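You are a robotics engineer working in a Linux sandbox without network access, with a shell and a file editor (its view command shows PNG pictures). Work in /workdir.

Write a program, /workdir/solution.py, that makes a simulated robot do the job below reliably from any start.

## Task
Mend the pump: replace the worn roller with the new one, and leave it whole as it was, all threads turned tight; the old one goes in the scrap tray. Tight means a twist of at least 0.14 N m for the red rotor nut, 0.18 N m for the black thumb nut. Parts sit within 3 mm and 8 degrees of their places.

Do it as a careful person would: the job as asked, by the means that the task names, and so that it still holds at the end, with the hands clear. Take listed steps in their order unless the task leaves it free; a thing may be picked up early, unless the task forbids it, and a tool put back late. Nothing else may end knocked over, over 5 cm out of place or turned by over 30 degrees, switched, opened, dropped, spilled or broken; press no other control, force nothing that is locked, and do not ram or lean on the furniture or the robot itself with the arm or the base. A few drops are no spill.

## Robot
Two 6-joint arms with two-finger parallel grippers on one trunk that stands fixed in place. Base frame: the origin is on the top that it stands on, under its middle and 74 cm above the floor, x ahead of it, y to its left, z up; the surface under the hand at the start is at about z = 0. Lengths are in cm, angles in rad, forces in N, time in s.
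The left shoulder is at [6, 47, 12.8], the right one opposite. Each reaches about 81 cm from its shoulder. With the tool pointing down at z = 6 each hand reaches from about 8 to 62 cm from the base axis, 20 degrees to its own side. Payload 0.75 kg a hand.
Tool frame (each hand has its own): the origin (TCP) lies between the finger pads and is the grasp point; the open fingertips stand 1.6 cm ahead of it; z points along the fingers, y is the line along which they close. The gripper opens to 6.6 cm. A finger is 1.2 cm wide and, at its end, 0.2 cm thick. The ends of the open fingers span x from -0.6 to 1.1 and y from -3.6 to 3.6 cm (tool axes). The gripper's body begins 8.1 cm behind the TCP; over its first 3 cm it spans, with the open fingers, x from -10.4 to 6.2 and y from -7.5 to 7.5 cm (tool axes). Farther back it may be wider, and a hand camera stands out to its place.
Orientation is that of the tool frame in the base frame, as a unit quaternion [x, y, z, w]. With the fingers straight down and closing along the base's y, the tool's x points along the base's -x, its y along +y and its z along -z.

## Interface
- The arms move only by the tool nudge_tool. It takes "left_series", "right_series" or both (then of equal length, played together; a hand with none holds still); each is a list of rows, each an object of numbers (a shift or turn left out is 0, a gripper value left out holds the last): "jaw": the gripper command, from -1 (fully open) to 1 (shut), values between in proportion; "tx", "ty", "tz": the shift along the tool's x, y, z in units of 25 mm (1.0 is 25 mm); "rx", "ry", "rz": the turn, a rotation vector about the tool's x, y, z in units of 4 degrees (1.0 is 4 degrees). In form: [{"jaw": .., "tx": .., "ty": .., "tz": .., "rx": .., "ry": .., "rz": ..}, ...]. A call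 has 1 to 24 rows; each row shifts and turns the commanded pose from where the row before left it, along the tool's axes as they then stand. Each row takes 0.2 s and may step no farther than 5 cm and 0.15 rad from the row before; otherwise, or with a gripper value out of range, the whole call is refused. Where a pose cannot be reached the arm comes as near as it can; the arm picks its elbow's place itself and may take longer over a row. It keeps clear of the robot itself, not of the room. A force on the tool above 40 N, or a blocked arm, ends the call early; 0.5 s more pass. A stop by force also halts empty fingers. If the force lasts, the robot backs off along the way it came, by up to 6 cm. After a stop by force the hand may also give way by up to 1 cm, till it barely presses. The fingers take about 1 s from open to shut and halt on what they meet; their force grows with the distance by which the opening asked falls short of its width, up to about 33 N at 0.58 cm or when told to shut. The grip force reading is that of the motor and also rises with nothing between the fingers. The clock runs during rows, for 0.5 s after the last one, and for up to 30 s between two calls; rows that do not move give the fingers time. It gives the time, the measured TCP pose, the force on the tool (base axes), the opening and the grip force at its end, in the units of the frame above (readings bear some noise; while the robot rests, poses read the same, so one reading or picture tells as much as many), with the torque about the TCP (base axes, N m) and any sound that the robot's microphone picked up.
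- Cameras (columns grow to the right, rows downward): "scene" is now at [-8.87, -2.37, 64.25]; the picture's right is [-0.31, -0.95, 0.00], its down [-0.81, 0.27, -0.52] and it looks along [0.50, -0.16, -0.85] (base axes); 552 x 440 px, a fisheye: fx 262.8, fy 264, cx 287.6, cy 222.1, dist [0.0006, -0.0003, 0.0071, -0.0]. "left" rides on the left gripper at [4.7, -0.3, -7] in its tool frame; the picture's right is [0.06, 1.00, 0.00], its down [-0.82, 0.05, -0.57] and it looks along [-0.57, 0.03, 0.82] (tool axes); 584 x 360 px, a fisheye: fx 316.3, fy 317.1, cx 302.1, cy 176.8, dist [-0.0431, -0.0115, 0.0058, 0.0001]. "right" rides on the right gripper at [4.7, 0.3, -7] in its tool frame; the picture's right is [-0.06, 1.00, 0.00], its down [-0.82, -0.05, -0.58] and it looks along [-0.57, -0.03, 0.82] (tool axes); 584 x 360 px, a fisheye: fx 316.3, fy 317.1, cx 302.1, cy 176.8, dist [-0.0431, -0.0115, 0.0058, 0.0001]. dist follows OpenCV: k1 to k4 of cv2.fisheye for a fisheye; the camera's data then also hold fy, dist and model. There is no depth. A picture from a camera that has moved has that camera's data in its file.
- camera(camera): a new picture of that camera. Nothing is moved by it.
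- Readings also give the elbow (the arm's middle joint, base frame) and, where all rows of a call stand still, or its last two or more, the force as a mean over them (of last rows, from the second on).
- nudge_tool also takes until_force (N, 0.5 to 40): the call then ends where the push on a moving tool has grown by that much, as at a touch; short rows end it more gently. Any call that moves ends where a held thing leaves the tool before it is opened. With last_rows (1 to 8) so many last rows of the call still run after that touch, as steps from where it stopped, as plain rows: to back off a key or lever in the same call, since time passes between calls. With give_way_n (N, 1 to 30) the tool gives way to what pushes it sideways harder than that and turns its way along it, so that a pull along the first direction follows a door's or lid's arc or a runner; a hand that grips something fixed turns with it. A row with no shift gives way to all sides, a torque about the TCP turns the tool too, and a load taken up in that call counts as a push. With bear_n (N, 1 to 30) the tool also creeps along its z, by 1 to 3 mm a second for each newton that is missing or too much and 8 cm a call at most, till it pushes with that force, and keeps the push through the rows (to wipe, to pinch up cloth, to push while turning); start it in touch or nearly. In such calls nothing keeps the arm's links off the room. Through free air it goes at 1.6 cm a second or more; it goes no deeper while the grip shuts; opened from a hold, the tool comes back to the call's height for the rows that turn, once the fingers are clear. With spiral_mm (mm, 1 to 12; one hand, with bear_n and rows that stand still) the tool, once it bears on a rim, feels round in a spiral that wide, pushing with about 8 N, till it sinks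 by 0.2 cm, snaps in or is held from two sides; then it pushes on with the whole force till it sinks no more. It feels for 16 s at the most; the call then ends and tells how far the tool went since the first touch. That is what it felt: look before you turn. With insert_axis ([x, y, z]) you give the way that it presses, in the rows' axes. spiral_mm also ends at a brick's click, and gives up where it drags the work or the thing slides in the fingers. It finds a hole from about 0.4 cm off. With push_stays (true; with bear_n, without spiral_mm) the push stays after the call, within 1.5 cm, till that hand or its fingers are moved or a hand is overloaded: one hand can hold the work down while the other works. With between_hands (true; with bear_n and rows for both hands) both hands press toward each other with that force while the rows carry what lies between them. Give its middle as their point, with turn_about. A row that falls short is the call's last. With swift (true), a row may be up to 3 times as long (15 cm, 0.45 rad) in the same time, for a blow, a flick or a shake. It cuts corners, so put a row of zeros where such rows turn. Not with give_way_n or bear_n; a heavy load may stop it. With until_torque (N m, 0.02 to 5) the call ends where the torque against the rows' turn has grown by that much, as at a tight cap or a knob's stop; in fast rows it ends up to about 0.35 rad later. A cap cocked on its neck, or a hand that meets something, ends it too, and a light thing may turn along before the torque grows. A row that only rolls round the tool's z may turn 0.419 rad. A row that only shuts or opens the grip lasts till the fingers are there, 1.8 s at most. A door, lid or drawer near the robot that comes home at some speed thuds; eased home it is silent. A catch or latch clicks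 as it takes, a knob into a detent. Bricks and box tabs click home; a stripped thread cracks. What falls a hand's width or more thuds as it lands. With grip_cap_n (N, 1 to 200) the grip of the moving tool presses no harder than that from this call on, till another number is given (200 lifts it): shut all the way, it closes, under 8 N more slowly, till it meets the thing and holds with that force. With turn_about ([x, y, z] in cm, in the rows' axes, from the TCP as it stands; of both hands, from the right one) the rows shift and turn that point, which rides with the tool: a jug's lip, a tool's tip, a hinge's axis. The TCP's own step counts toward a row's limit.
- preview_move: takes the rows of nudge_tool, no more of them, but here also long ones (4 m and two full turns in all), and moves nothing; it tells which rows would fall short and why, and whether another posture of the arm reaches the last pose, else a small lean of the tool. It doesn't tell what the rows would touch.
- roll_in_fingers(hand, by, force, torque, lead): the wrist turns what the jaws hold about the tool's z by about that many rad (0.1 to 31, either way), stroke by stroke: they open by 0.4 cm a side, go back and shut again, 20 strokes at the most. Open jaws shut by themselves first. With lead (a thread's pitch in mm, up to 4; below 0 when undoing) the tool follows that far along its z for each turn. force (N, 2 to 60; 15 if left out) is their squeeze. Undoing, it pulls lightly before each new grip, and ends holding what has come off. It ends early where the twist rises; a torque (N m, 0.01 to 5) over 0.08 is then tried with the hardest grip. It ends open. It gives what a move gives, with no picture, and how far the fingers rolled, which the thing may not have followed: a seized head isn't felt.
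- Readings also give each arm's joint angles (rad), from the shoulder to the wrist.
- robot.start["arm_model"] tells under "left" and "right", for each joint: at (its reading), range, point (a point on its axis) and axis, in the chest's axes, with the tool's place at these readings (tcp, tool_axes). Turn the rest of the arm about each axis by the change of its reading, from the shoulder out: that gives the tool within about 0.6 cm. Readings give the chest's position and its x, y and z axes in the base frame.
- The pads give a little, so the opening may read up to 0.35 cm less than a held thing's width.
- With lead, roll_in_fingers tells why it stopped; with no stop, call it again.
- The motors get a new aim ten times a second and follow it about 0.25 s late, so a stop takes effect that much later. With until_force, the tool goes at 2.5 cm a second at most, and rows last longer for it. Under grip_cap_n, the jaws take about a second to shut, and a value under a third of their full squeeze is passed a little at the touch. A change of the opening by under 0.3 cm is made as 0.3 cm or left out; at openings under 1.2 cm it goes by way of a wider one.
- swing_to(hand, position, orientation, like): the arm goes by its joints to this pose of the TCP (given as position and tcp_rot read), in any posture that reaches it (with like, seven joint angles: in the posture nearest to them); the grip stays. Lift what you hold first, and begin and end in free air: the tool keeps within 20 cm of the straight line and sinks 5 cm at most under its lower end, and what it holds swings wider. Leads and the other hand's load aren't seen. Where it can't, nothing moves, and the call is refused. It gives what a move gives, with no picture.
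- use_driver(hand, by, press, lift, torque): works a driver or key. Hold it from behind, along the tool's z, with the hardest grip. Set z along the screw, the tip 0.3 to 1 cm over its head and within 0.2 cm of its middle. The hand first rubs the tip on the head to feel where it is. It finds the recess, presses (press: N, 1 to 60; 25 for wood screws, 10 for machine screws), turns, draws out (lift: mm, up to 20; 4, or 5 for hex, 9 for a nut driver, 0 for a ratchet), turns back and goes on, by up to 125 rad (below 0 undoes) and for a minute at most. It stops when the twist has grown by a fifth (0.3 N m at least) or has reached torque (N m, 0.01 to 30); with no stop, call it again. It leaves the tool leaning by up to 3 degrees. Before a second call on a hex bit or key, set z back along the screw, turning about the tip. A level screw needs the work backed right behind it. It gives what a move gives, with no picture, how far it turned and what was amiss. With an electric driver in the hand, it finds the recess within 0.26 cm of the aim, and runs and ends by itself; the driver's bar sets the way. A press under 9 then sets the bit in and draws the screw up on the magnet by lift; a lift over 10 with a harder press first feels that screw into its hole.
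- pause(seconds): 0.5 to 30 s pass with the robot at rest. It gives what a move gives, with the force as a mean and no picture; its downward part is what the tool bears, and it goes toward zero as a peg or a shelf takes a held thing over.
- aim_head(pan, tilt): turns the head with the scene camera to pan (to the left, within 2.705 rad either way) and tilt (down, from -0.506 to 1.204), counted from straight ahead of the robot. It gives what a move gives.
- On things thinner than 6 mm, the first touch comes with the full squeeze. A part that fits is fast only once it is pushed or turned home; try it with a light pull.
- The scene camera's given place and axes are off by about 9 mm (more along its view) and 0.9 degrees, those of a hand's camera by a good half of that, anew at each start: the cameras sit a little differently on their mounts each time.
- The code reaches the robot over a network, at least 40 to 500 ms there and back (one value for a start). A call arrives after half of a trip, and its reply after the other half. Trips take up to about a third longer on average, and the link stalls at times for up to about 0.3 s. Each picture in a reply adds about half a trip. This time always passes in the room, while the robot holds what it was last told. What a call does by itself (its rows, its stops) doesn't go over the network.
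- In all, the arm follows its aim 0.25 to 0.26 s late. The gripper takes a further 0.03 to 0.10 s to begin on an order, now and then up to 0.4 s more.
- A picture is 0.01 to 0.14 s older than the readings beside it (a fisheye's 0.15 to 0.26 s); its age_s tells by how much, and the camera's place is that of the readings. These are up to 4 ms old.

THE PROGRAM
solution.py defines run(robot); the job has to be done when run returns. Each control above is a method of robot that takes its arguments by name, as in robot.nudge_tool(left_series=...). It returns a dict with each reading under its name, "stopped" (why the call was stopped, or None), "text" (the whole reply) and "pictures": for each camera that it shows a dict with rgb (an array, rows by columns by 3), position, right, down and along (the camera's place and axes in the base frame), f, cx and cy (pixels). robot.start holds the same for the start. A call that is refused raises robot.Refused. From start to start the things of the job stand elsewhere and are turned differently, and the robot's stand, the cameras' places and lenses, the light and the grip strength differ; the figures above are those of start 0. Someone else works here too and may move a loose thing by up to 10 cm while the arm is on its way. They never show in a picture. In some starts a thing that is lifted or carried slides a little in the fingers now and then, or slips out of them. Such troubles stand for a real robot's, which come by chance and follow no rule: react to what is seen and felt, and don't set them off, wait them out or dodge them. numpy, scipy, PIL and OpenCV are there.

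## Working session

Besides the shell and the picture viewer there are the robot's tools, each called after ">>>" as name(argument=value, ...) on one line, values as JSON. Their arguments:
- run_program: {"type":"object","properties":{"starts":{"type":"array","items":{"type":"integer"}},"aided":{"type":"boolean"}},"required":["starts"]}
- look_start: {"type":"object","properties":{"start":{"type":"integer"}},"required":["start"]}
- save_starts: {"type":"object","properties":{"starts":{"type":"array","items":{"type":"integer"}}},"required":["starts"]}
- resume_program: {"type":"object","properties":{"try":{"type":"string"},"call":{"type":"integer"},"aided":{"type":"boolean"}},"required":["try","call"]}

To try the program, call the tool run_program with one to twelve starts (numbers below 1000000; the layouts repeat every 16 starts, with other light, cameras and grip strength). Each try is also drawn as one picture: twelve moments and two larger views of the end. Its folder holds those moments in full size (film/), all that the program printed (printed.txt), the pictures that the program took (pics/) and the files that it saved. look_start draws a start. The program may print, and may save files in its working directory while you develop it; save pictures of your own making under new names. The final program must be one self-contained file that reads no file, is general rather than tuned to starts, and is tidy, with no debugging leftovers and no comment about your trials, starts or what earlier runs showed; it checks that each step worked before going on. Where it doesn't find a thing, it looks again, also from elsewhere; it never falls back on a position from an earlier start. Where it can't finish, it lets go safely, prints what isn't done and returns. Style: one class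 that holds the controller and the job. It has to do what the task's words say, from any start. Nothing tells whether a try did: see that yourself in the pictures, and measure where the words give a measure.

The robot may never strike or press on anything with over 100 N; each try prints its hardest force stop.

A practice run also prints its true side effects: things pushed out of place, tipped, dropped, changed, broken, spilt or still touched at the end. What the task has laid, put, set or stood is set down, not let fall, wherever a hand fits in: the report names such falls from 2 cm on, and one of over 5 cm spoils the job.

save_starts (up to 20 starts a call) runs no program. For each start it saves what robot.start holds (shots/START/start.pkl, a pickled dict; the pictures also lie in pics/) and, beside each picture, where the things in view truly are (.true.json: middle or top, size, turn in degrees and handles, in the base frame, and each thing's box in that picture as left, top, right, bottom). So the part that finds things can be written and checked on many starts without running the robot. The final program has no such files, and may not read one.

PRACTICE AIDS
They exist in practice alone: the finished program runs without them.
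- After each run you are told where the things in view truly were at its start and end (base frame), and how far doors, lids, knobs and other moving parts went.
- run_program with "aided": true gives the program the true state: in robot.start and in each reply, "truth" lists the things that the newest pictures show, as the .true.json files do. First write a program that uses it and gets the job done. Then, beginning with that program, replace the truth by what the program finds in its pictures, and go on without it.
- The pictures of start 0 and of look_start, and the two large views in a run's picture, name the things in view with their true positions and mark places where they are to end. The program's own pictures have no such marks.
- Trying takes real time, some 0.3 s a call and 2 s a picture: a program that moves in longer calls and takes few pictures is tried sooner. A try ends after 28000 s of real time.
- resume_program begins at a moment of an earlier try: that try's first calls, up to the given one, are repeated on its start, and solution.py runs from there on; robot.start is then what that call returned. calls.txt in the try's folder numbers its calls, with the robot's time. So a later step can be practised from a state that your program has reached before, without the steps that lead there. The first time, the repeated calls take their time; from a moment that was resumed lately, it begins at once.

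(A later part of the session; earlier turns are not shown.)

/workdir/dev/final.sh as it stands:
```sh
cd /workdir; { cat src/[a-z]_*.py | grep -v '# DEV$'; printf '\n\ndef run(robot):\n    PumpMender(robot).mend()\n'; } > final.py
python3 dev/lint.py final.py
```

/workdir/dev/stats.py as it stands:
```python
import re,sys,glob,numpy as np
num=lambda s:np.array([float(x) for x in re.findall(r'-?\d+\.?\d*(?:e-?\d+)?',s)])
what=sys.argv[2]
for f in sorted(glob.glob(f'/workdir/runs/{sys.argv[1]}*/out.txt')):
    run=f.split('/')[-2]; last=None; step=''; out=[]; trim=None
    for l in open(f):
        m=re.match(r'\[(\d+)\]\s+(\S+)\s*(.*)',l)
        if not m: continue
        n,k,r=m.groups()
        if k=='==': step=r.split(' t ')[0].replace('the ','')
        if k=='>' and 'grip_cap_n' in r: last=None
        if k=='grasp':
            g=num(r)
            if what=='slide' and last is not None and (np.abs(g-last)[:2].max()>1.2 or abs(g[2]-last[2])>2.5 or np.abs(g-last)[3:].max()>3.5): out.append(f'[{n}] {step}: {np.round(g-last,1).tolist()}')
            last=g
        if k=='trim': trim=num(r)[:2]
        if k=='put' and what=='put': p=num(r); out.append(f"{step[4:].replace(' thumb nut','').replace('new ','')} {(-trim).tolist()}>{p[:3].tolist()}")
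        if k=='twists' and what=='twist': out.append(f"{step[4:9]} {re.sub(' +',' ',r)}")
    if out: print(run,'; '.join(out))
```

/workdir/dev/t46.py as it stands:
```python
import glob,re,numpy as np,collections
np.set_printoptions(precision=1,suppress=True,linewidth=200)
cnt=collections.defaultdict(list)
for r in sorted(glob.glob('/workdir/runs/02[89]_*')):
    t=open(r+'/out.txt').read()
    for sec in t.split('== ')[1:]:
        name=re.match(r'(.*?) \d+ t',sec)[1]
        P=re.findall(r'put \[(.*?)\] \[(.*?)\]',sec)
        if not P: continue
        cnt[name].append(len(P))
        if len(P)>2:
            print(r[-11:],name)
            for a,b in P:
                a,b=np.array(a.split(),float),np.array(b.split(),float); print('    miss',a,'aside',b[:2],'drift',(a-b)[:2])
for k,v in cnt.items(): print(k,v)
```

>>> run_program(starts=[108,110,112,114,118,33,61,59], aided=true)

```text
start 108: the program ran to its end; ended at 838 s after 398 calls; force stops 0; side effects: none; picture: runs/032_start108/film.png
truly, at the start (base frame, cm): steel rotor middle [29.7, -2.0, 7.3], turned -90.0 degrees; roller middle [29.0, -16.5, 1.1], turned -167.0 degrees; roller middle [29.7, -0.1, 7.3], turned -90.0 degrees; blue rotor disc middle [29.7, -2.0, 8.9], turned -90.0 degrees; amber pump guard middle [29.7, -2.0, 11.7], turned -90.0 degrees; black thumb nut middle [29.7, 4.0, 13.0], turned -90.0 degrees; black thumb nut middle [29.7, -8.0, 13.0], turned -90.0 degrees; worn roller middle [27.8, -2.0, 7.3], turned -90.0 degrees; scrap tray top [23.1, -26.8, 0.4], turned -12.0 degrees; yellow piston middle [32.2, 44.8, 4.0], turned 90.0 degrees; filling nozzle middle [27.2, 44.8, 3.4], turned 90.0 degrees; red piston middle [32.2, 40.0, 4.0], turned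 90.0 degrees; filling nozzle middle [27.2, 40.0, 3.4], turned 90.0 degrees; green piston middle [32.2, 35.2, 4.0], turned 90.0 degrees; filling nozzle middle [27.2, 35.2, 3.4], turned 90.0 degrees; leaflet middle [49.8, -13.3, 13.3], turned -83.0 degrees
truly, at the end (base frame, cm): steel rotor middle [29.7, -2.0, 7.3], turned -89.0 degrees; roller middle [27.9, -2.0, 7.3], turned -90.0 degrees; blue rotor disc middle [29.7, -2.0, 8.9], turned -90.0 degrees; amber pump guard middle [29.7, -2.1, 11.7], turned -90.0 degrees; black thumb nut middle [29.7, 4.0, 13.0], turned 67.0 degrees; black thumb nut middle [29.7, -8.0, 13.0], turned 85.0 degrees; worn roller middle [23.1, -27.1, 1.5], turned -29.0 degrees; scrap tray top [23.1, -26.8, 0.4], turned -12.0 degrees; green piston middle [32.2, 35.2, 4.0], turned 90.0 degrees; filling nozzle middle [27.2, 35.2, 3.4], turned 90.0 degrees; red piston middle [32.2, 40.0, 4.0], turned 90.0 degrees; filling nozzle middle [27.2, 40.0, 3.4], turned 90.0 degrees; yellow piston middle [32.2, 44.8, 4.0], turned 90.0 degrees; filling nozzle middle [27.2, 44.8, 3.4], turned 90.0 degrees; grey parts block middle [29.7, 40.0, 1.4], turned -90.0 degrees; scrap tray middle [23.1, -26.8, 1.4], turned -12.0 degrees
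The pump is mended.

start 110: the program ran to its end; ended at 828 s after 474 calls; force stops 0; side effects: none; picture: runs/032_start110/film.png
truly, at the start (base frame, cm): steel rotor middle [34.7, -2.0, 7.3], turned -90.0 degrees; roller middle [45.1, 2.3, 1.1], turned -150.0 degrees; blue rotor disc middle [34.7, -2.0, 8.9], turned -90.0 degrees; amber pump guard middle [34.7, -2.0, 11.7], turned -90.0 degrees; black thumb nut middle [34.7, 4.0, 13.0], turned -90.0 degrees; black thumb nut middle [34.7, -8.0, 13.0], turned -90.0 degrees; worn roller middle [32.8, -2.0, 7.3], turned -90.0 degrees; scrap tray top [39.1, -19.8, 0.4], turned 19.0 degrees; scrap tray middle [39.1, -19.8, 1.4], turned 19.0 degrees; filling nozzle middle [32.2, 35.2, 3.4], turned 90.0 degrees; green piston middle [37.2, 35.2, 4.0], turned 90.0 degrees; leaflet middle [58.6, -2.0, 13.3], turned -90.0 degrees; filling nozzle middle [32.2, 40.0, 3.4], turned 90.0 degrees; red piston middle [37.2, 40.0, 4.0], turned 90.0 degrees; purple nozzle cap middle [24.7, 40.0, 0.8], turned 90.0 degrees; grey parts block middle [34.7, 40.0, 1.4], turned -90.0 degrees
truly, at the end (base frame, cm): steel rotor middle [34.7, -2.0, 7.3], turned -89.0 degrees; roller middle [32.9, -2.0, 7.3], turned 26.0 degrees; roller middle [34.8, -3.9, 7.3], turned -87.0 degrees; blue rotor disc middle [34.7, -2.0, 8.9], turned -90.0 degrees; amber pump guard middle [34.7, -2.0, 11.7], turned -90.0 degrees; black thumb nut middle [34.7, 4.0, 13.0], turned 151.0 degrees; black thumb nut middle [34.7, -8.0, 13.0], turned 60.0 degrees; worn roller middle [38.9, -20.0, 1.5], turned -144.0 degrees; scrap tray top [39.1, -19.8, 0.4], turned 19.0 degrees; filling nozzle middle [32.2, 35.2, 3.4], turned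 90.0 degrees; green piston middle [37.2, 35.2, 4.0], turned 90.0 degrees; filling nozzle middle [32.2, 40.0, 3.4], turned 90.0 degrees; red piston middle [37.2, 40.0, 4.0], turned 90.0 degrees; filling nozzle middle [32.2, 44.8, 3.4], turned 90.0 degrees; yellow piston middle [37.2, 44.8, 4.0], turned 90.0 degrees; grey parts block middle [34.7, 40.0, 1.4], turned -90.0 degrees
fit the left thumb nut: the left thumb nut is no longer where it was
The pump is mended.

start 112: the program ran to its end; ended at 858 s after 447 calls; force stops 0; side effects: none; picture: runs/032_start112/film.png
truly, at the start (base frame, cm): steel rotor middle [29.7, 3.0, 7.3], turned -90.0 degrees; roller middle [38.5, -5.6, 1.1], turned 44.0 degrees; blue rotor disc middle [29.7, 3.0, 8.9], turned -90.0 degrees; amber pump guard middle [29.7, 3.0, 11.7], turned -90.0 degrees; black thumb nut middle [29.7, 9.0, 13.0], turned -90.0 degrees; black thumb nut middle [29.7, -3.0, 13.0], turned -90.0 degrees; worn roller middle [27.8, 3.0, 7.3], turned -90.0 degrees; scrap tray top [30.2, -16.6, 0.4], turned -41.0 degrees; scrap tray middle [30.2, -16.6, 1.4], turned -41.0 degrees; leaflet middle [51.5, 9.6, 13.3], turned -90.0 degrees; filling nozzle middle [27.2, 40.2, 3.4], turned 90.0 degrees; green piston middle [32.2, 40.2, 4.0], turned 90.0 degrees; filling nozzle middle [27.2, 45.0, 3.4], turned 90.0 degrees; red piston middle [32.2, 45.0, 4.0], turned 90.0 degrees; grey parts block middle [29.7, 45.0, 1.4], turned -90.0 degrees
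truly, at the end (base frame, cm): steel rotor middle [29.7, 3.0, 7.3], turned -90.0 degrees; roller middle [27.8, 3.0, 7.3], turned 15.0 degrees; blue rotor disc middle [29.7, 3.0, 8.9], turned -89.0 degrees; amber pump guard middle [29.7, 3.0, 11.7], turned -90.0 degrees; black thumb nut middle [29.7, 9.0, 13.0], turned -169.0 degrees; black thumb nut middle [29.7, -3.0, 13.0], turned 84.0 degrees; worn roller middle [30.4, -16.5, 1.5], turned -98.0 degrees; scrap tray top [30.2, -16.6, 0.4], turned -41.0 degrees; green piston middle [32.2, 40.2, 4.0], turned 90.0 degrees; filling nozzle middle [27.2, 40.2, 3.4], turned 90.0 degrees; red piston middle [32.2, 45.0, 4.0], turned 90.0 degrees; filling nozzle middle [27.2, 45.0, 3.4], turned 90.0 degrees; yellow piston middle [32.2, 49.8, 4.0], turned 90.0 degrees; grey parts block middle [29.7, 45.0, 1.4], turned -90.0 degrees; filling nozzle middle [27.2, 49.8, 3.4], turned 90.0 degrees; scrap tray middle [30.2, -16.6, 1.4], turned -41.0 degrees
fit the right thumb nut: the right thumb nut is no longer where it was
The pump is mended.

start 114: the program ran to its end; ended at 830 s after 440 calls; force stops 0; side effects: none; picture: runs/032_start114/film.png
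truly, at the start (base frame, cm): steel rotor middle [29.7, 3.0, 7.3], turned -90.0 degrees; roller middle [38.5, 6.0, 1.1], turned -127.0 degrees; blue rotor disc middle [29.7, 3.0, 8.9], turned -90.0 degrees; amber pump guard middle [29.7, 3.0, 11.7], turned -90.0 degrees; black thumb nut middle [29.7, 9.0, 13.0], turned -90.0 degrees; black thumb nut middle [29.7, -3.0, 13.0], turned -90.0 degrees; worn roller middle [27.8, 3.0, 7.3], turned -90.0 degrees; scrap tray top [19.9, -13.8, 0.4], turned 153.0 degrees; scrap tray middle [19.9, -13.8, 1.4], turned 153.0 degrees; leaflet middle [52.2, 3.7, 13.3], turned -89.0 degrees; filling nozzle middle [27.2, 40.2, 3.4], turned 90.0 degrees; green piston middle [32.2, 40.2, 4.0], turned 90.0 degrees; filling nozzle middle [27.2, 45.0, 3.4], turned 90.0 degrees; red piston middle [32.2, 45.0, 4.0], turned 90.0 degrees; yellow pump cylinder middle [-7.3, -13.5, 2.8], turned -86.0 degrees; grey parts block middle [29.7, 45.0, 1.4], turned -90.0 degrees
truly, at the end (base frame, cm): steel rotor middle [29.7, 3.0, 7.3], turned -92.0 degrees; roller middle [27.9, 3.0, 7.3], turned 38.0 degrees; roller middle [29.7, 1.1, 7.3], turned -87.0 degrees; blue rotor disc middle [29.8, 3.0, 8.9], turned -91.0 degrees; amber pump guard middle [29.7, 3.0, 11.7], turned -90.0 degrees; black thumb nut middle [29.7, 9.0, 13.0], turned 146.0 degrees; black thumb nut middle [29.7, -3.0, 13.0], turned 137.0 degrees; worn roller middle [19.6, -13.5, 1.5], turned -102.0 degrees; scrap tray top [19.9, -13.8, 0.4], turned 153.0 degrees; green piston middle [32.2, 40.2, 4.0], turned 90.0 degrees; filling nozzle middle [27.2, 40.2, 3.4], turned 90.0 degrees; red piston middle [32.2, 45.0, 4.0], turned 90.0 degrees; filling nozzle middle [27.2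, 45.0, 3.4], turned 90.0 degrees; yellow piston middle [32.2, 49.8, 4.0], turned 90.0 degrees; grey parts block middle [29.7, 45.0, 1.4], turned -90.0 degrees; filling nozzle middle [27.2, 49.8, 3.4], turned 90.0 degrees
The pump is mended.

start 118: the program ran to its end; ended at 897 s after 391 calls; force stops 0; side effects: none; picture: runs/032_start118/film.png
truly, at the start (base frame, cm): steel rotor middle [34.7, -7.0, 7.3], turned -90.0 degrees; roller middle [35.9, -21.9, 1.1], turned -122.0 degrees; blue rotor disc middle [34.7, -7.0, 8.9], turned -90.0 degrees; amber pump guard middle [34.7, -7.0, 11.7], turned -90.0 degrees; black thumb nut middle [34.7, -1.0, 13.0], turned -90.0 degrees; black thumb nut middle [34.7, -13.0, 13.0], turned -90.0 degrees; worn roller middle [32.8, -7.0, 7.3], turned -90.0 degrees; scrap tray top [40.6, -34.5, 0.4], turned -84.0 degrees; leaflet middle [52.5, -4.0, 13.3], turned -86.0 degrees; scrap tray middle [40.6, -34.5, 1.4], turned -84.0 degrees; filling nozzle middle [32.2, 30.2, 3.4], turned 90.0 degrees; green piston middle [37.2, 30.2, 4.0], turned 90.0 degrees; filling nozzle middle [32.2, 35.0, 3.4], turned 90.0 degrees; red piston middle [37.2, 35.0, 4.0], turned 90.0 degrees; grey parts block middle [34.7, 35.0, 1.4], turned -90.0 degrees; purple nozzle cap middle [24.7, 35.0, 0.8], turned 90.0 degrees
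truly, at the end (base frame, cm): steel rotor middle [34.7, -6.9, 7.3], turned -91.0 degrees; roller middle [32.8, -6.9, 7.3], turned -64.0 degrees; blue rotor disc middle [34.7, -6.9, 8.9], turned -90.0 degrees; amber pump guard middle [34.7, -7.0, 11.7], turned -90.0 degrees; black thumb nut middle [34.7, -1.0, 13.0], turned 173.0 degrees; black thumb nut middle [34.7, -13.0, 13.0], turned 160.0 degrees; worn roller middle [40.0, -34.6, 1.5], turned 89.0 degrees; scrap tray top [40.6, -34.5, 0.4], turned -84.0 degrees; filling nozzle middle [32.2, 30.2, 3.4], turned 90.0 degrees; filling nozzle middle [32.2, 35.0, 3.4], turned 90.0 degrees; green piston middle [37.2, 30.2, 4.0], turned 90.0 degrees; red piston middle [37.2, 35.0, 4.0], turned 90.0 degrees; filling nozzle middle [32.2, 39.8, 3.4], turned 90.0 degrees; yellow piston middle [37.2, 39.8, 4.0], turned 90.0 degrees; grey parts block middle [34.7, 35.0, 1.4], turned -90.0 degrees; scrap tray middle [40.6, -34.5, 1.4], turned -84.0 degrees
The pump is mended.

start 33: the program ran to its end; ended at 761 s after 414 calls; force stops 0; side effects: none; picture: runs/032_start33/film.png
truly, at the start (base frame, cm): steel rotor middle [29.7, -7.0, 7.3], turned -90.0 degrees; roller middle [8.6, -7.2, 1.1], turned -86.0 degrees; blue rotor disc middle [29.7, -7.0, 8.9], turned -90.0 degrees; amber pump guard middle [29.7, -7.0, 11.7], turned -90.0 degrees; black thumb nut middle [29.7, -1.0, 13.0], turned -90.0 degrees; black thumb nut middle [29.7, -13.0, 13.0], turned -90.0 degrees; scrap tray top [31.8, -25.9, 0.4], turned -110.0 degrees; yellow piston middle [32.2, 39.8, 4.0], turned 90.0 degrees; leaflet middle [53.5, 59.0, 13.3], turned -90.0 degrees; red piston middle [32.2, 35.0, 4.0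], turned 90.0 degrees; filling nozzle middle [27.2, 39.8, 3.4], turned 90.0 degrees; scrap tray middle [31.8, -25.9, 1.4], turned -110.0 degrees; filling nozzle middle [27.2, 35.0, 3.4], turned 90.0 degrees; green piston middle [32.2, 30.2, 4.0], turned 90.0 degrees; grey parts block middle [29.7, 35.0, 1.4], turned -90.0 degrees; filling nozzle middle [27.2, 30.2, 3.4], turned 90.0 degrees
truly, at the end (base frame, cm): steel rotor middle [29.7, -7.0, 7.3], turned -89.0 degrees; roller middle [27.8, -7.0, 7.3], turned -56.0 degrees; blue rotor disc middle [29.8, -7.0, 8.9], turned -89.0 degrees; amber pump guard middle [29.7, -6.9, 11.7], turned -90.0 degrees; black thumb nut middle [29.7, -1.0, 13.0], turned 142.0 degrees; black thumb nut middle [29.7, -13.0, 13.0], turned 180.0 degrees; worn roller middle [31.7, -26.0, 1.5], turned -91.0 degrees; scrap tray top [31.9, -25.9, 0.4], turned -110.0 degrees; green piston middle [32.2, 30.2, 4.0], turned 90.0 degrees; red piston middle [32.2, 35.0, 4.0], turned 90.0 degrees; filling nozzle middle [27.2, 30.2, 3.4], turned 90.0 degrees; filling nozzle middle [27.2, 35.0, 3.4], turned 90.0 degrees; yellow piston middle [32.2, 39.8, 4.0], turned 90.0 degrees; filling nozzle middle [27.2, 39.8, 3.4], turned 90.0 degrees; grey parts block middle [29.7, 35.0, 1.4], turned -90.0 degrees; scrap tray middle [31.9, -25.9, 1.4], turned -110.0 degrees
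The pump is mended.

start 61: the program ran to its end; ended at 954 s after 463 calls; force stops 0; side effects: none; picture: runs/032_start61/film.png
truly, at the start (base frame, cm): steel rotor middle [34.7, 3.0, 7.3], turned -90.0 degrees; roller middle [44.5, 2.1, 1.1], turned 138.0 degrees; blue rotor disc middle [34.7, 3.0, 8.9], turned -90.0 degrees; amber pump guard middle [34.7, 3.0, 11.7], turned -90.0 degrees; black thumb nut middle [34.7, 9.0, 13.0], turned -90.0 degrees; black thumb nut middle [34.7, -3.0, 13.0], turned -90.0 degrees; worn roller middle [32.8, 3.0, 7.3], turned -90.0 degrees; scrap tray top [18.3, -7.2, 0.4], turned -68.0 degrees; scrap tray middle [18.3, -7.2, 1.4], turned -68.0 degrees; filling nozzle middle [32.2, 40.2, 3.4], turned 90.0 degrees; green piston middle [37.2, 40.2, 4.0], turned 90.0 degrees; leaflet middle [58.6, 3.0, 13.3], turned -90.0 degrees; filling nozzle middle [32.2, 45.0, 3.4], turned 90.0 degrees; red piston middle [37.2, 45.0, 4.0], turned 90.0 degrees; yellow pump cylinder middle [-2.3, -13.5, 2.8], turned -86.0 degrees; grey parts block middle [34.7, 45.0, 1.4], turned -90.0 degrees
truly, at the end (base frame, cm): steel rotor middle [34.7, 3.0, 7.3], turned -89.0 degrees; roller middle [32.8, 2.9, 7.3], turned 74.0 degrees; roller middle [34.8, 1.1, 7.3], turned -89.0 degrees; blue rotor disc middle [34.7, 3.0, 8.9], turned -90.0 degrees; amber pump guard middle [34.7, 3.0, 11.7], turned -90.0 degrees; black thumb nut middle [34.7, 9.0, 13.0], turned 67.0 degrees; black thumb nut middle [34.7, -3.0, 13.0], turned -116.0 degrees; worn roller middle [18.3, -7.4, 1.5], turned 99.0 degrees; scrap tray top [18.3, -7.2, 0.4], turned -68.0 degrees; filling nozzle middle [32.2, 40.2, 3.4], turned 90.0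 degrees; green piston middle [37.2, 40.2, 4.0], turned 90.0 degrees; filling nozzle middle [32.2, 45.0, 3.4], turned 90.0 degrees; red piston middle [37.2, 45.0, 4.0], turned 90.0 degrees; grey parts block middle [34.7, 45.0, 1.4], turned -90.0 degrees; filling nozzle middle [32.2, 49.8, 3.4], turned 90.0 degrees; yellow piston middle [37.2, 49.8, 4.0], turned 90.0 degrees
The pump is mended.

start 59: the program ran to its end; ended at 869 s after 489 calls; force stops 0; side effects: none; picture: runs/032_start59/film.png
truly, at the start (base frame, cm): steel rotor middle [34.7, 3.0, 7.3], turned -90.0 degrees; roller middle [39.3, 18.7, 1.1], turned 130.0 degrees; blue rotor disc middle [34.7, 3.0, 8.9], turned -90.0 degrees; amber pump guard middle [34.7, 3.0, 11.7], turned -90.0 degrees; black thumb nut middle [34.7, 9.0, 13.0], turned -90.0 degrees; black thumb nut middle [34.7, -3.0, 13.0], turned -90.0 degrees; worn roller middle [32.8, 3.0, 7.3], turned -90.0 degrees; scrap tray top [21.2, -13.4, 0.4], turned 123.0 degrees; scrap tray middle [21.2, -13.4, 1.4], turned 123.0 degrees; leaflet middle [54.0, -8.2, 13.3], turned -82.0 degrees; yellow pump cylinder middle [-2.3, -13.5, 2.8], turned -86.0 degrees; filling nozzle middle [32.2, 40.2, 3.4], turned 90.0 degrees; green piston middle [37.2, 40.2, 4.0], turned 90.0 degrees; filling nozzle middle [32.2, 45.0, 3.4], turned 90.0 degrees; red piston middle [37.2, 45.0, 4.0], turned 90.0 degrees
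truly, at the end (base frame, cm): steel rotor middle [34.7, 3.0, 7.3], turned -92.0 degrees; roller middle [32.9, 3.0, 7.3], turned -109.0 degrees; roller middle [34.7, 1.1, 7.3], turned -90.0 degrees; blue rotor disc middle [34.8, 3.0, 8.9], turned -91.0 degrees; amber pump guard middle [34.7, 3.0, 11.7], turned -90.0 degrees; black thumb nut middle [34.7, 9.0, 13.0], turned -86.0 degrees; black thumb nut middle [34.7, -3.0, 13.0], turned -110.0 degrees; worn roller middle [21.3, -13.6, 1.5], turned -176.0 degrees; scrap tray top [21.2, -13.3, 0.4], turned 123.0 degrees; filling nozzle middle [32.2, 40.2, 3.4], turned 90.0 degrees; green piston middle [37.2, 40.2, 4.0], turned 90.0 degrees; filling nozzle middle [32.2, 45.0, 3.4], turned 90.0 degrees; red piston middle [37.2, 45.0, 4.0], turned 90.0 degrees; grey parts block middle [34.7, 45.0, 1.4], turned -90.0 degrees; filling nozzle middle [32.2, 49.8, 3.4], turned 90.0 degrees; yellow piston middle [37.2, 49.8, 4.0], turned 90.0 degrees
fit the rotor nut: the rotor nut is no longer where it was
The pump is mended.
```

```bash
cd /workdir; for r in runs/032*; do echo $r; grep -E ' ROT | rotor -?[0-9]' $r/out.txt | tail -n +2 | sed 's/^\[[0-9]*\] *//' | paste - - | awk '{print "   ",$0}' | cut -c1-110; done; sed -i 's/02\[89\]_/032_/' dev/t46.py; dev/R t46.py; python3 dev/stats.py 032 twist
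```

```text
runs/032_start108
    rotor 2.7 144 0.76 #43	ROT True (1.2, -7.0) False True 2.7 [3.0]
    rotor 2.0 99 0.84 #44	ROT True (3.0, 0.0) True True 2.0 [3.0]
    rotor 2.9 127 0.89 #45	ROT True (1.2, 7.0) True True 2.9 [3.0]
    rotor 2.7 86 0.88 #54	ROT False (1.2, -7.0) False True 2.7 [2.0]
    rotor 3.3 31 0.84 #55	ROT False (3.0, 0.0) True False 2.9 [2.0]
    rotor 2.6 174 0.9 #56	ROT False (1.2, 7.0) True True 2.6 [2.0]
runs/032_start110
    rotor 1.8 77 0.75 #51	ROT True (1.2, -7.0) False True 1.8 [1.0]
    rotor 1.3 152 0.87 #52	ROT True (3.0, 0.0) True True 1.3 [1.0]
    rotor 1.4 193 0.87 #53	ROT True (1.2, 7.0) True True 1.4 [1.0]
    rotor 1.4 0 0.0 #62	ROT False (1.2, -7.0) False False 1.4 [1.0]
    rotor 1.7 89 0.82 #63	ROT False (3.0, 0.0) True True 1.7 [1.0]
    rotor 1.5 198 0.88 #64	ROT False (1.2, 7.0) True True 1.5 [1.0]
runs/032_start112
    rotor 0.2 207 0.92 #56	ROT True (1.2, -7.0) False True 0.2 [0.0]
    rotor 0.2 142 0.85 #57	ROT True (3.0, 0.0) True True 0.2 [0.0]
    rotor 0.3 180 0.81 #58	ROT True (1.2, 7.0) True True 0.3 [0.0]
    rotor 0.7 110 0.95 #67	ROT False (1.2, -7.0) True True 0.7 [0.0]
    rotor 0.5 97 0.84 #68	ROT False (3.0, 0.0) True True 0.5 [0.0]
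    rotor 0.7 209 0.92 #69	ROT False (1.2, 7.0) True True 0.7 [0.0]
runs/032_start114
    rotor -0.2 196 0.89 #52	ROT True (1.2, -7.0) True True -0.2 [0.0]
    rotor -0.4 146 0.84 #53	ROT True (3.0, 0.0) True True -0.4 [0.0]
    rotor -0.7 197 0.89 #54	ROT True (1.2, 7.0) True True -0.7 [0.0]
    rotor -2.0 105 0.91 #63	ROT False (1.2, -7.0) True True -2.0 [-2.0]
    rotor -1.5 103 0.83 #64	ROT False (3.0, 0.0) True True -1.5 [-2.0]
    rotor -1.5 209 0.92 #65	ROT False (1.2, 7.0) True True -1.5 [-2.0]
runs/032_start118
    rotor -0.7 188 0.85 #43	ROT True (1.2, -7.0) True True -0.7 [-1.0]
    rotor -0.6 158 0.92 #44	ROT True (3.0, 0.0) False True -0.6 [-1.0]
    rotor -1.0 180 0.82 #45	ROT True (1.2, 7.0) True True -1.0 [-1.0]
    rotor -0.7 204 0.9 #54	ROT False (1.2, -7.0) True True -0.7 [-1.0]
    rotor -0.6 129 0.9 #55	ROT False (3.0, 0.0) True True -0.6 [-1.0]
    rotor -1.1 193 0.86 #56	ROT False (1.2, 7.0) True True -1.1 [-1.0]
runs/032_start33
    rotor 0.7 177 0.86 #44	ROT True (1.2, -7.0) True True 0.7 [1.0]
    rotor 0.5 107 0.84 #45	ROT True (3.0, 0.0) True True 0.5 [1.0]
    rotor 0.8 145 0.82 #46	ROT True (1.2, 7.0) True True 0.8 [1.0]
    rotor 0.9 202 0.93 #55	ROT False (1.2, -7.0) True True 0.9 [1.0]
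    rotor 1.3 58 0.83 #56	ROT False (3.0, 0.0) True True 1.3 [1.0]
    rotor 1.1 181 0.87 #57	ROT False (1.2, 7.0) True True 1.1 [1.0]
runs/032_start59
    rotor -4.6 161 0.85 #56	ROT True (1.2, -7.0) True True -4.6 [-5.0]
    rotor -4.6 158 0.91 #57	ROT True (3.0, 0.0) True True -4.6 [-5.0]
    rotor -4.9 195 0.88 #58	ROT True (1.2, 7.0) True True -4.9 [-5.0]
    rotor -4.2 85 0.86 #67	ROT False (1.2, -7.0) True True -4.2 [-4.0]
    rotor -4.2 149 0.94 #68	ROT False (3.0, 0.0) True True -4.2 [-4.0]
    rotor -4.2 205 0.91 #69	ROT False (1.2, 7.0) True True -4.2 [-4.0]
runs/032_start61
    rotor 2.0 106 0.85 #59	ROT True (1.2, -7.0) True True 2.0 [2.0]
    rotor 1.9 153 0.88 #60	ROT True (3.0, 0.0) True True 1.9 [2.0]
    rotor 1.9 183 0.83 #61	ROT True (1.2, 7.0) True True 1.9 [2.0]
    rotor 1.9 0 0.0 #70	ROT False (1.2, -7.0) False False 1.9 [7.0]
    rotor 6.1 106 0.88 #71	ROT False (3.0, 0.0) True True 6.1 [7.0]
    rotor 6.5 189 0.87 #72	ROT False (1.2, 7.0) True True 6.5 [7.0]
032_start59 fit the right thumb nut
    miss [1.5 0.9 2.7] aside [0. 0.] drift [1.5 0.9]
    miss [-0.4  1.1  2.7] aside [-1.5 -0.1] drift [1.1 1.2]
    miss [0.4 0.4 0.5] aside [-1.  -2.3] drift [1.4 2.7]
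fit the new roller [1, 1, 1, 1, 1, 1, 1, 1]
fit the disc [1, 1, 1, 1, 1, 1, 2, 1]
fit the rotor nut [1, 2, 1, 1, 1, 1, 1, 1]
fit the guard [1, 1, 1, 1, 1, 1, 1, 1]
fit the right thumb nut [1, 2, 1, 1, 1, 1, 3, 1]
fit the left thumb nut [1, 1, 1, 1, 1, 1, 1, 1]
032_start108 rotor [0. 0.22 0.31 0.27] off 0.04; right [0. 0.21 0.24 0.32 0.35 0.43] off 0.04; left  [0. 0.45 0.53] off 0.06
032_start110 rotor [0. 0.22 0.23 0.23 0.28 0.35] off 0.09; right [0. 0.47 0.49] off 0.17; left  [0. 0.23 0.35 0.38] off 0.06
032_start112 rotor [0. 0.24 0.27 0.32] off 0.02; right [0. 0.17 0.3 0.36 0.42] off 0.06; left  [0. 0.26 0.3 0.29 0.23 0.23 0.37 0.42] off 0.02
032_start114 rotor [0. 0.23 0.24 0.3 0.28] off 0.11; right [0. 0.23 0.21 0.33 0.4 ] off 0.07; left  [0. 0.18 0.33 0.36 0.46] off 0.02
032_start118 rotor [0. 0.27 0.27 0.59] off 0.05; right [0. 0.31 0.2 0.28 0.33 0.43] off 0.06; left  [0. 0.2 0.24 0.3 0.4 0.46] off 0.02
032_start33 rotor [0. 0.32 0.29] off 0.03; right [0. 0.45 0.56] off 0.06; left  [0. 0.2 0.21 0.25 0.34 0.38] off 0.16
032_start59 rotor [0. 0.21 0.28 0.17 0.28 0.29] off 0.1; right [0. 0.16 0.27 0.4 0.37] off 0.15; left  [0. 0.23 0.32 0.35 0.43] off 0.13
032_start61 rotor [0. 0.3 0.3] off 0.08; right [0. 0.36 0.41] off 0.05; left  [0. 0.3 0.35 0.37 0.34 0.29 0.23 0.2 0.46 0.5 ] off 0.01
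```

```bash
cd /workdir; for r in 110 112 59; do echo == $r; grep -B9 -A8 'no longer where' runs/032_start$r/out.txt | cut -c1-150; done
```

```text
== 110
[407]    part right thumb nut [-0.   -6.04 12.32] tilt 0.3 98 0.94 #102
[407]    seated [-0.  -0.4  2.2]
[407] CHECKPOINT 02 after call 407
[407] == fit the left thumb nut 0 t 700.5
[407]  guess left thumb nut [-7.06 14.03  0.  ] left
[411]    fallen [] upright 0.88
[411]    part left thumb nut [-7.08 14.06 -0.  ] tilt 0.0 91 0.88 #103
[411]    hold left [105.  -0.   0.] 1.55
[413]    part left thumb nut [-7.08 14.06 -0.  ] tilt 0.0 0 0.0 #104
[413] !! the left thumb nut is no longer where it was 
[413] == fit the left thumb nut 1 t 713.5
[413]  guess left thumb nut [-7.08 14.06 -0.  ] left
[415]    fallen [] upright 0.92
[415]    part left thumb nut [-12.8   10.03   0.  ] tilt 0.0 96 0.92 #105
[415]    hold left [30. -0.  0.] 2.65
[417]    part left thumb nut [-12.82  10.01  -0.16] tilt 0.0 100 0.96 #106
[419]    part left thumb nut [-12.86  10.06  -0.18] tilt 0.1 97 0.93 #107
[421]    part left thumb nut [-12.85  10.11  -0.14] tilt 0.2 84 0.81 #108
== 112
[340]    part guard [ 0.01 -0.02 11.39] tilt 0.3 52 0.8 #92
[340]    seated [ 0.1 -0.2  0.9]
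[340] CHECKPOINT 03 after call 340
[340] == fit the right thumb nut 0 t 638.5
[340]  guess right thumb nut [ -8.99 -12.95   0.  ] right
[343]    fallen [] upright 1.0
[343]    part right thumb nut [ -9.1  -12.98   0.05] tilt 0.0 104 1.0 #93
[343]    hold right [-0. -0.  0.] 1.51
[345]    part right thumb nut [ -9.1  -12.98   0.05] tilt 0.0 0 0.0 #94
[345] !! the right thumb nut is no longer where it was 
[345] == fit the right thumb nut 1 t 649.5
[345]  guess right thumb nut [ -9.1  -12.98   0.05] right
[347]    fallen [] upright 0.88
[347]    part right thumb nut [-10.07  -5.16   0.14] tilt 0.0 91 0.88 #95
[347]    hold right [180.  -0.   0.] 1.16
[350]    part right thumb nut [-9.89 -5.19  0.12] tilt 0.0 92 0.88 #96
[352]    part right thumb nut [-9.89 -5.18  0.07] tilt 0.1 93 0.89 #97
[354]    part right thumb nut [-9.92 -5.21 -0.01] tilt 0.1 83 0.8 #98
== 59
[292]    part disc [-0.02  0.06  8.82] tilt 0.5 48 1.0 #77
[292]    seated [-0.2  0.6  3.2]
[292] CHECKPOINT 05 after call 292
[292] == fit the rotor nut 0 t 511.0
[292]  guess rotor nut [ 0.15 19.98  0.  ] left
[294]    fallen [] upright 0.98
[294]    part rotor nut [ 0.09 20.    0.02] tilt 0.0 102 0.98 #78
[294]    hold left [-60.  -0.   0.] 1.87
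[296]    part rotor nut [ 0.09 20.    0.02] tilt 0.0 0 0.0 #79
[296] !! the rotor nut is no longer where it was 
[296] == fit the rotor nut 1 t 517.6
[296]  guess rotor nut [ 0.09 20.    0.02] left
[298]    fallen [] upright 1.0
[298]    part rotor nut [-5.03 20.1   0.08] tilt 0.0 104 1.0 #80
[298]    hold left [-60.  -0.   0.] 1.63
[300]    part rotor nut [-4.99 20.03  0.08] tilt 0.1 104 1.0 #81
[302]    part rotor nut [-5.03 20.01  0.13] tilt 0.1 104 1.0 #82
[304]    part rotor nut [-5.01 20.    0.15] tilt 0.2 99 0.95 #83
```

```bash
cd /workdir; grep -il 'crack' runs/0[23]*/out.txt | head; sh dev/final.sh && cp final.py solution.py && cp -r src src_033 && diff runs/030_start100/solution.py solution.py
```

```text
unused in rows {'self'}
unused in best_fit {'self'}
unused in room_for {'self'}
unused in yaws_at_pump {'self'}
unused globals []
undefined set()
unknown self attrs set()
1770 lines
665c665,666
< # Whence a hand looks: at the pump (x, y toward its own side, z, yaw), and for things on the bench (x, y, yaw).
---
> # Whence a hand looks: at the pump (x, y toward its own side, z, yaw), at the rotor past its load (x, y likewise),
> # and for things on the bench (x, y, yaw).
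666a668
> ROTOR_VIEWS = ((1.2, 7.0), (3.0, 0.0), (1.2, -7.0))
1522,1523c1524,1526
<         for x in (3.0, 1.5, 4.5):
<             view = self.look_from(hand, [x, 0, 16.5], 0.0)
---
>         side = 1 if hand == "left" else -1
>         for x, y in ROTOR_VIEWS:
>             view = self.look_from(hand, [x - 0.4 * self.setbacks, side * y, 16.5 + 0.8 * self.setbacks], 0.0)
1526c1529
<                 return view
---
>                 return
1546c1549,1550
<         The pictures may be off by more than the part's play, so after a miss it is tried on a ring round the pin.
---
>         The pictures may be off by more than the part's play, so after a miss it is tried on a ring round the pin,
>         less the drift that the hand has shown on its way down.
1549a1554
>         drift = np.zeros(3)
1551c1556
<             aside = rot(UP * (2.4 * attempt + self.setbacks)) @ [min(0.07 * attempt, 0.15), 0, 0]
---
>             aside = rot(UP * (2.4 * attempt + self.setbacks)) @ [min(0.07 * attempt, 0.15), 0, 0] - drift
1560a1566
>             drift[:2] += (np.clip(miss - aside, -0.2, 0.2) - drift)[:2] / (attempt + 1.5)
```

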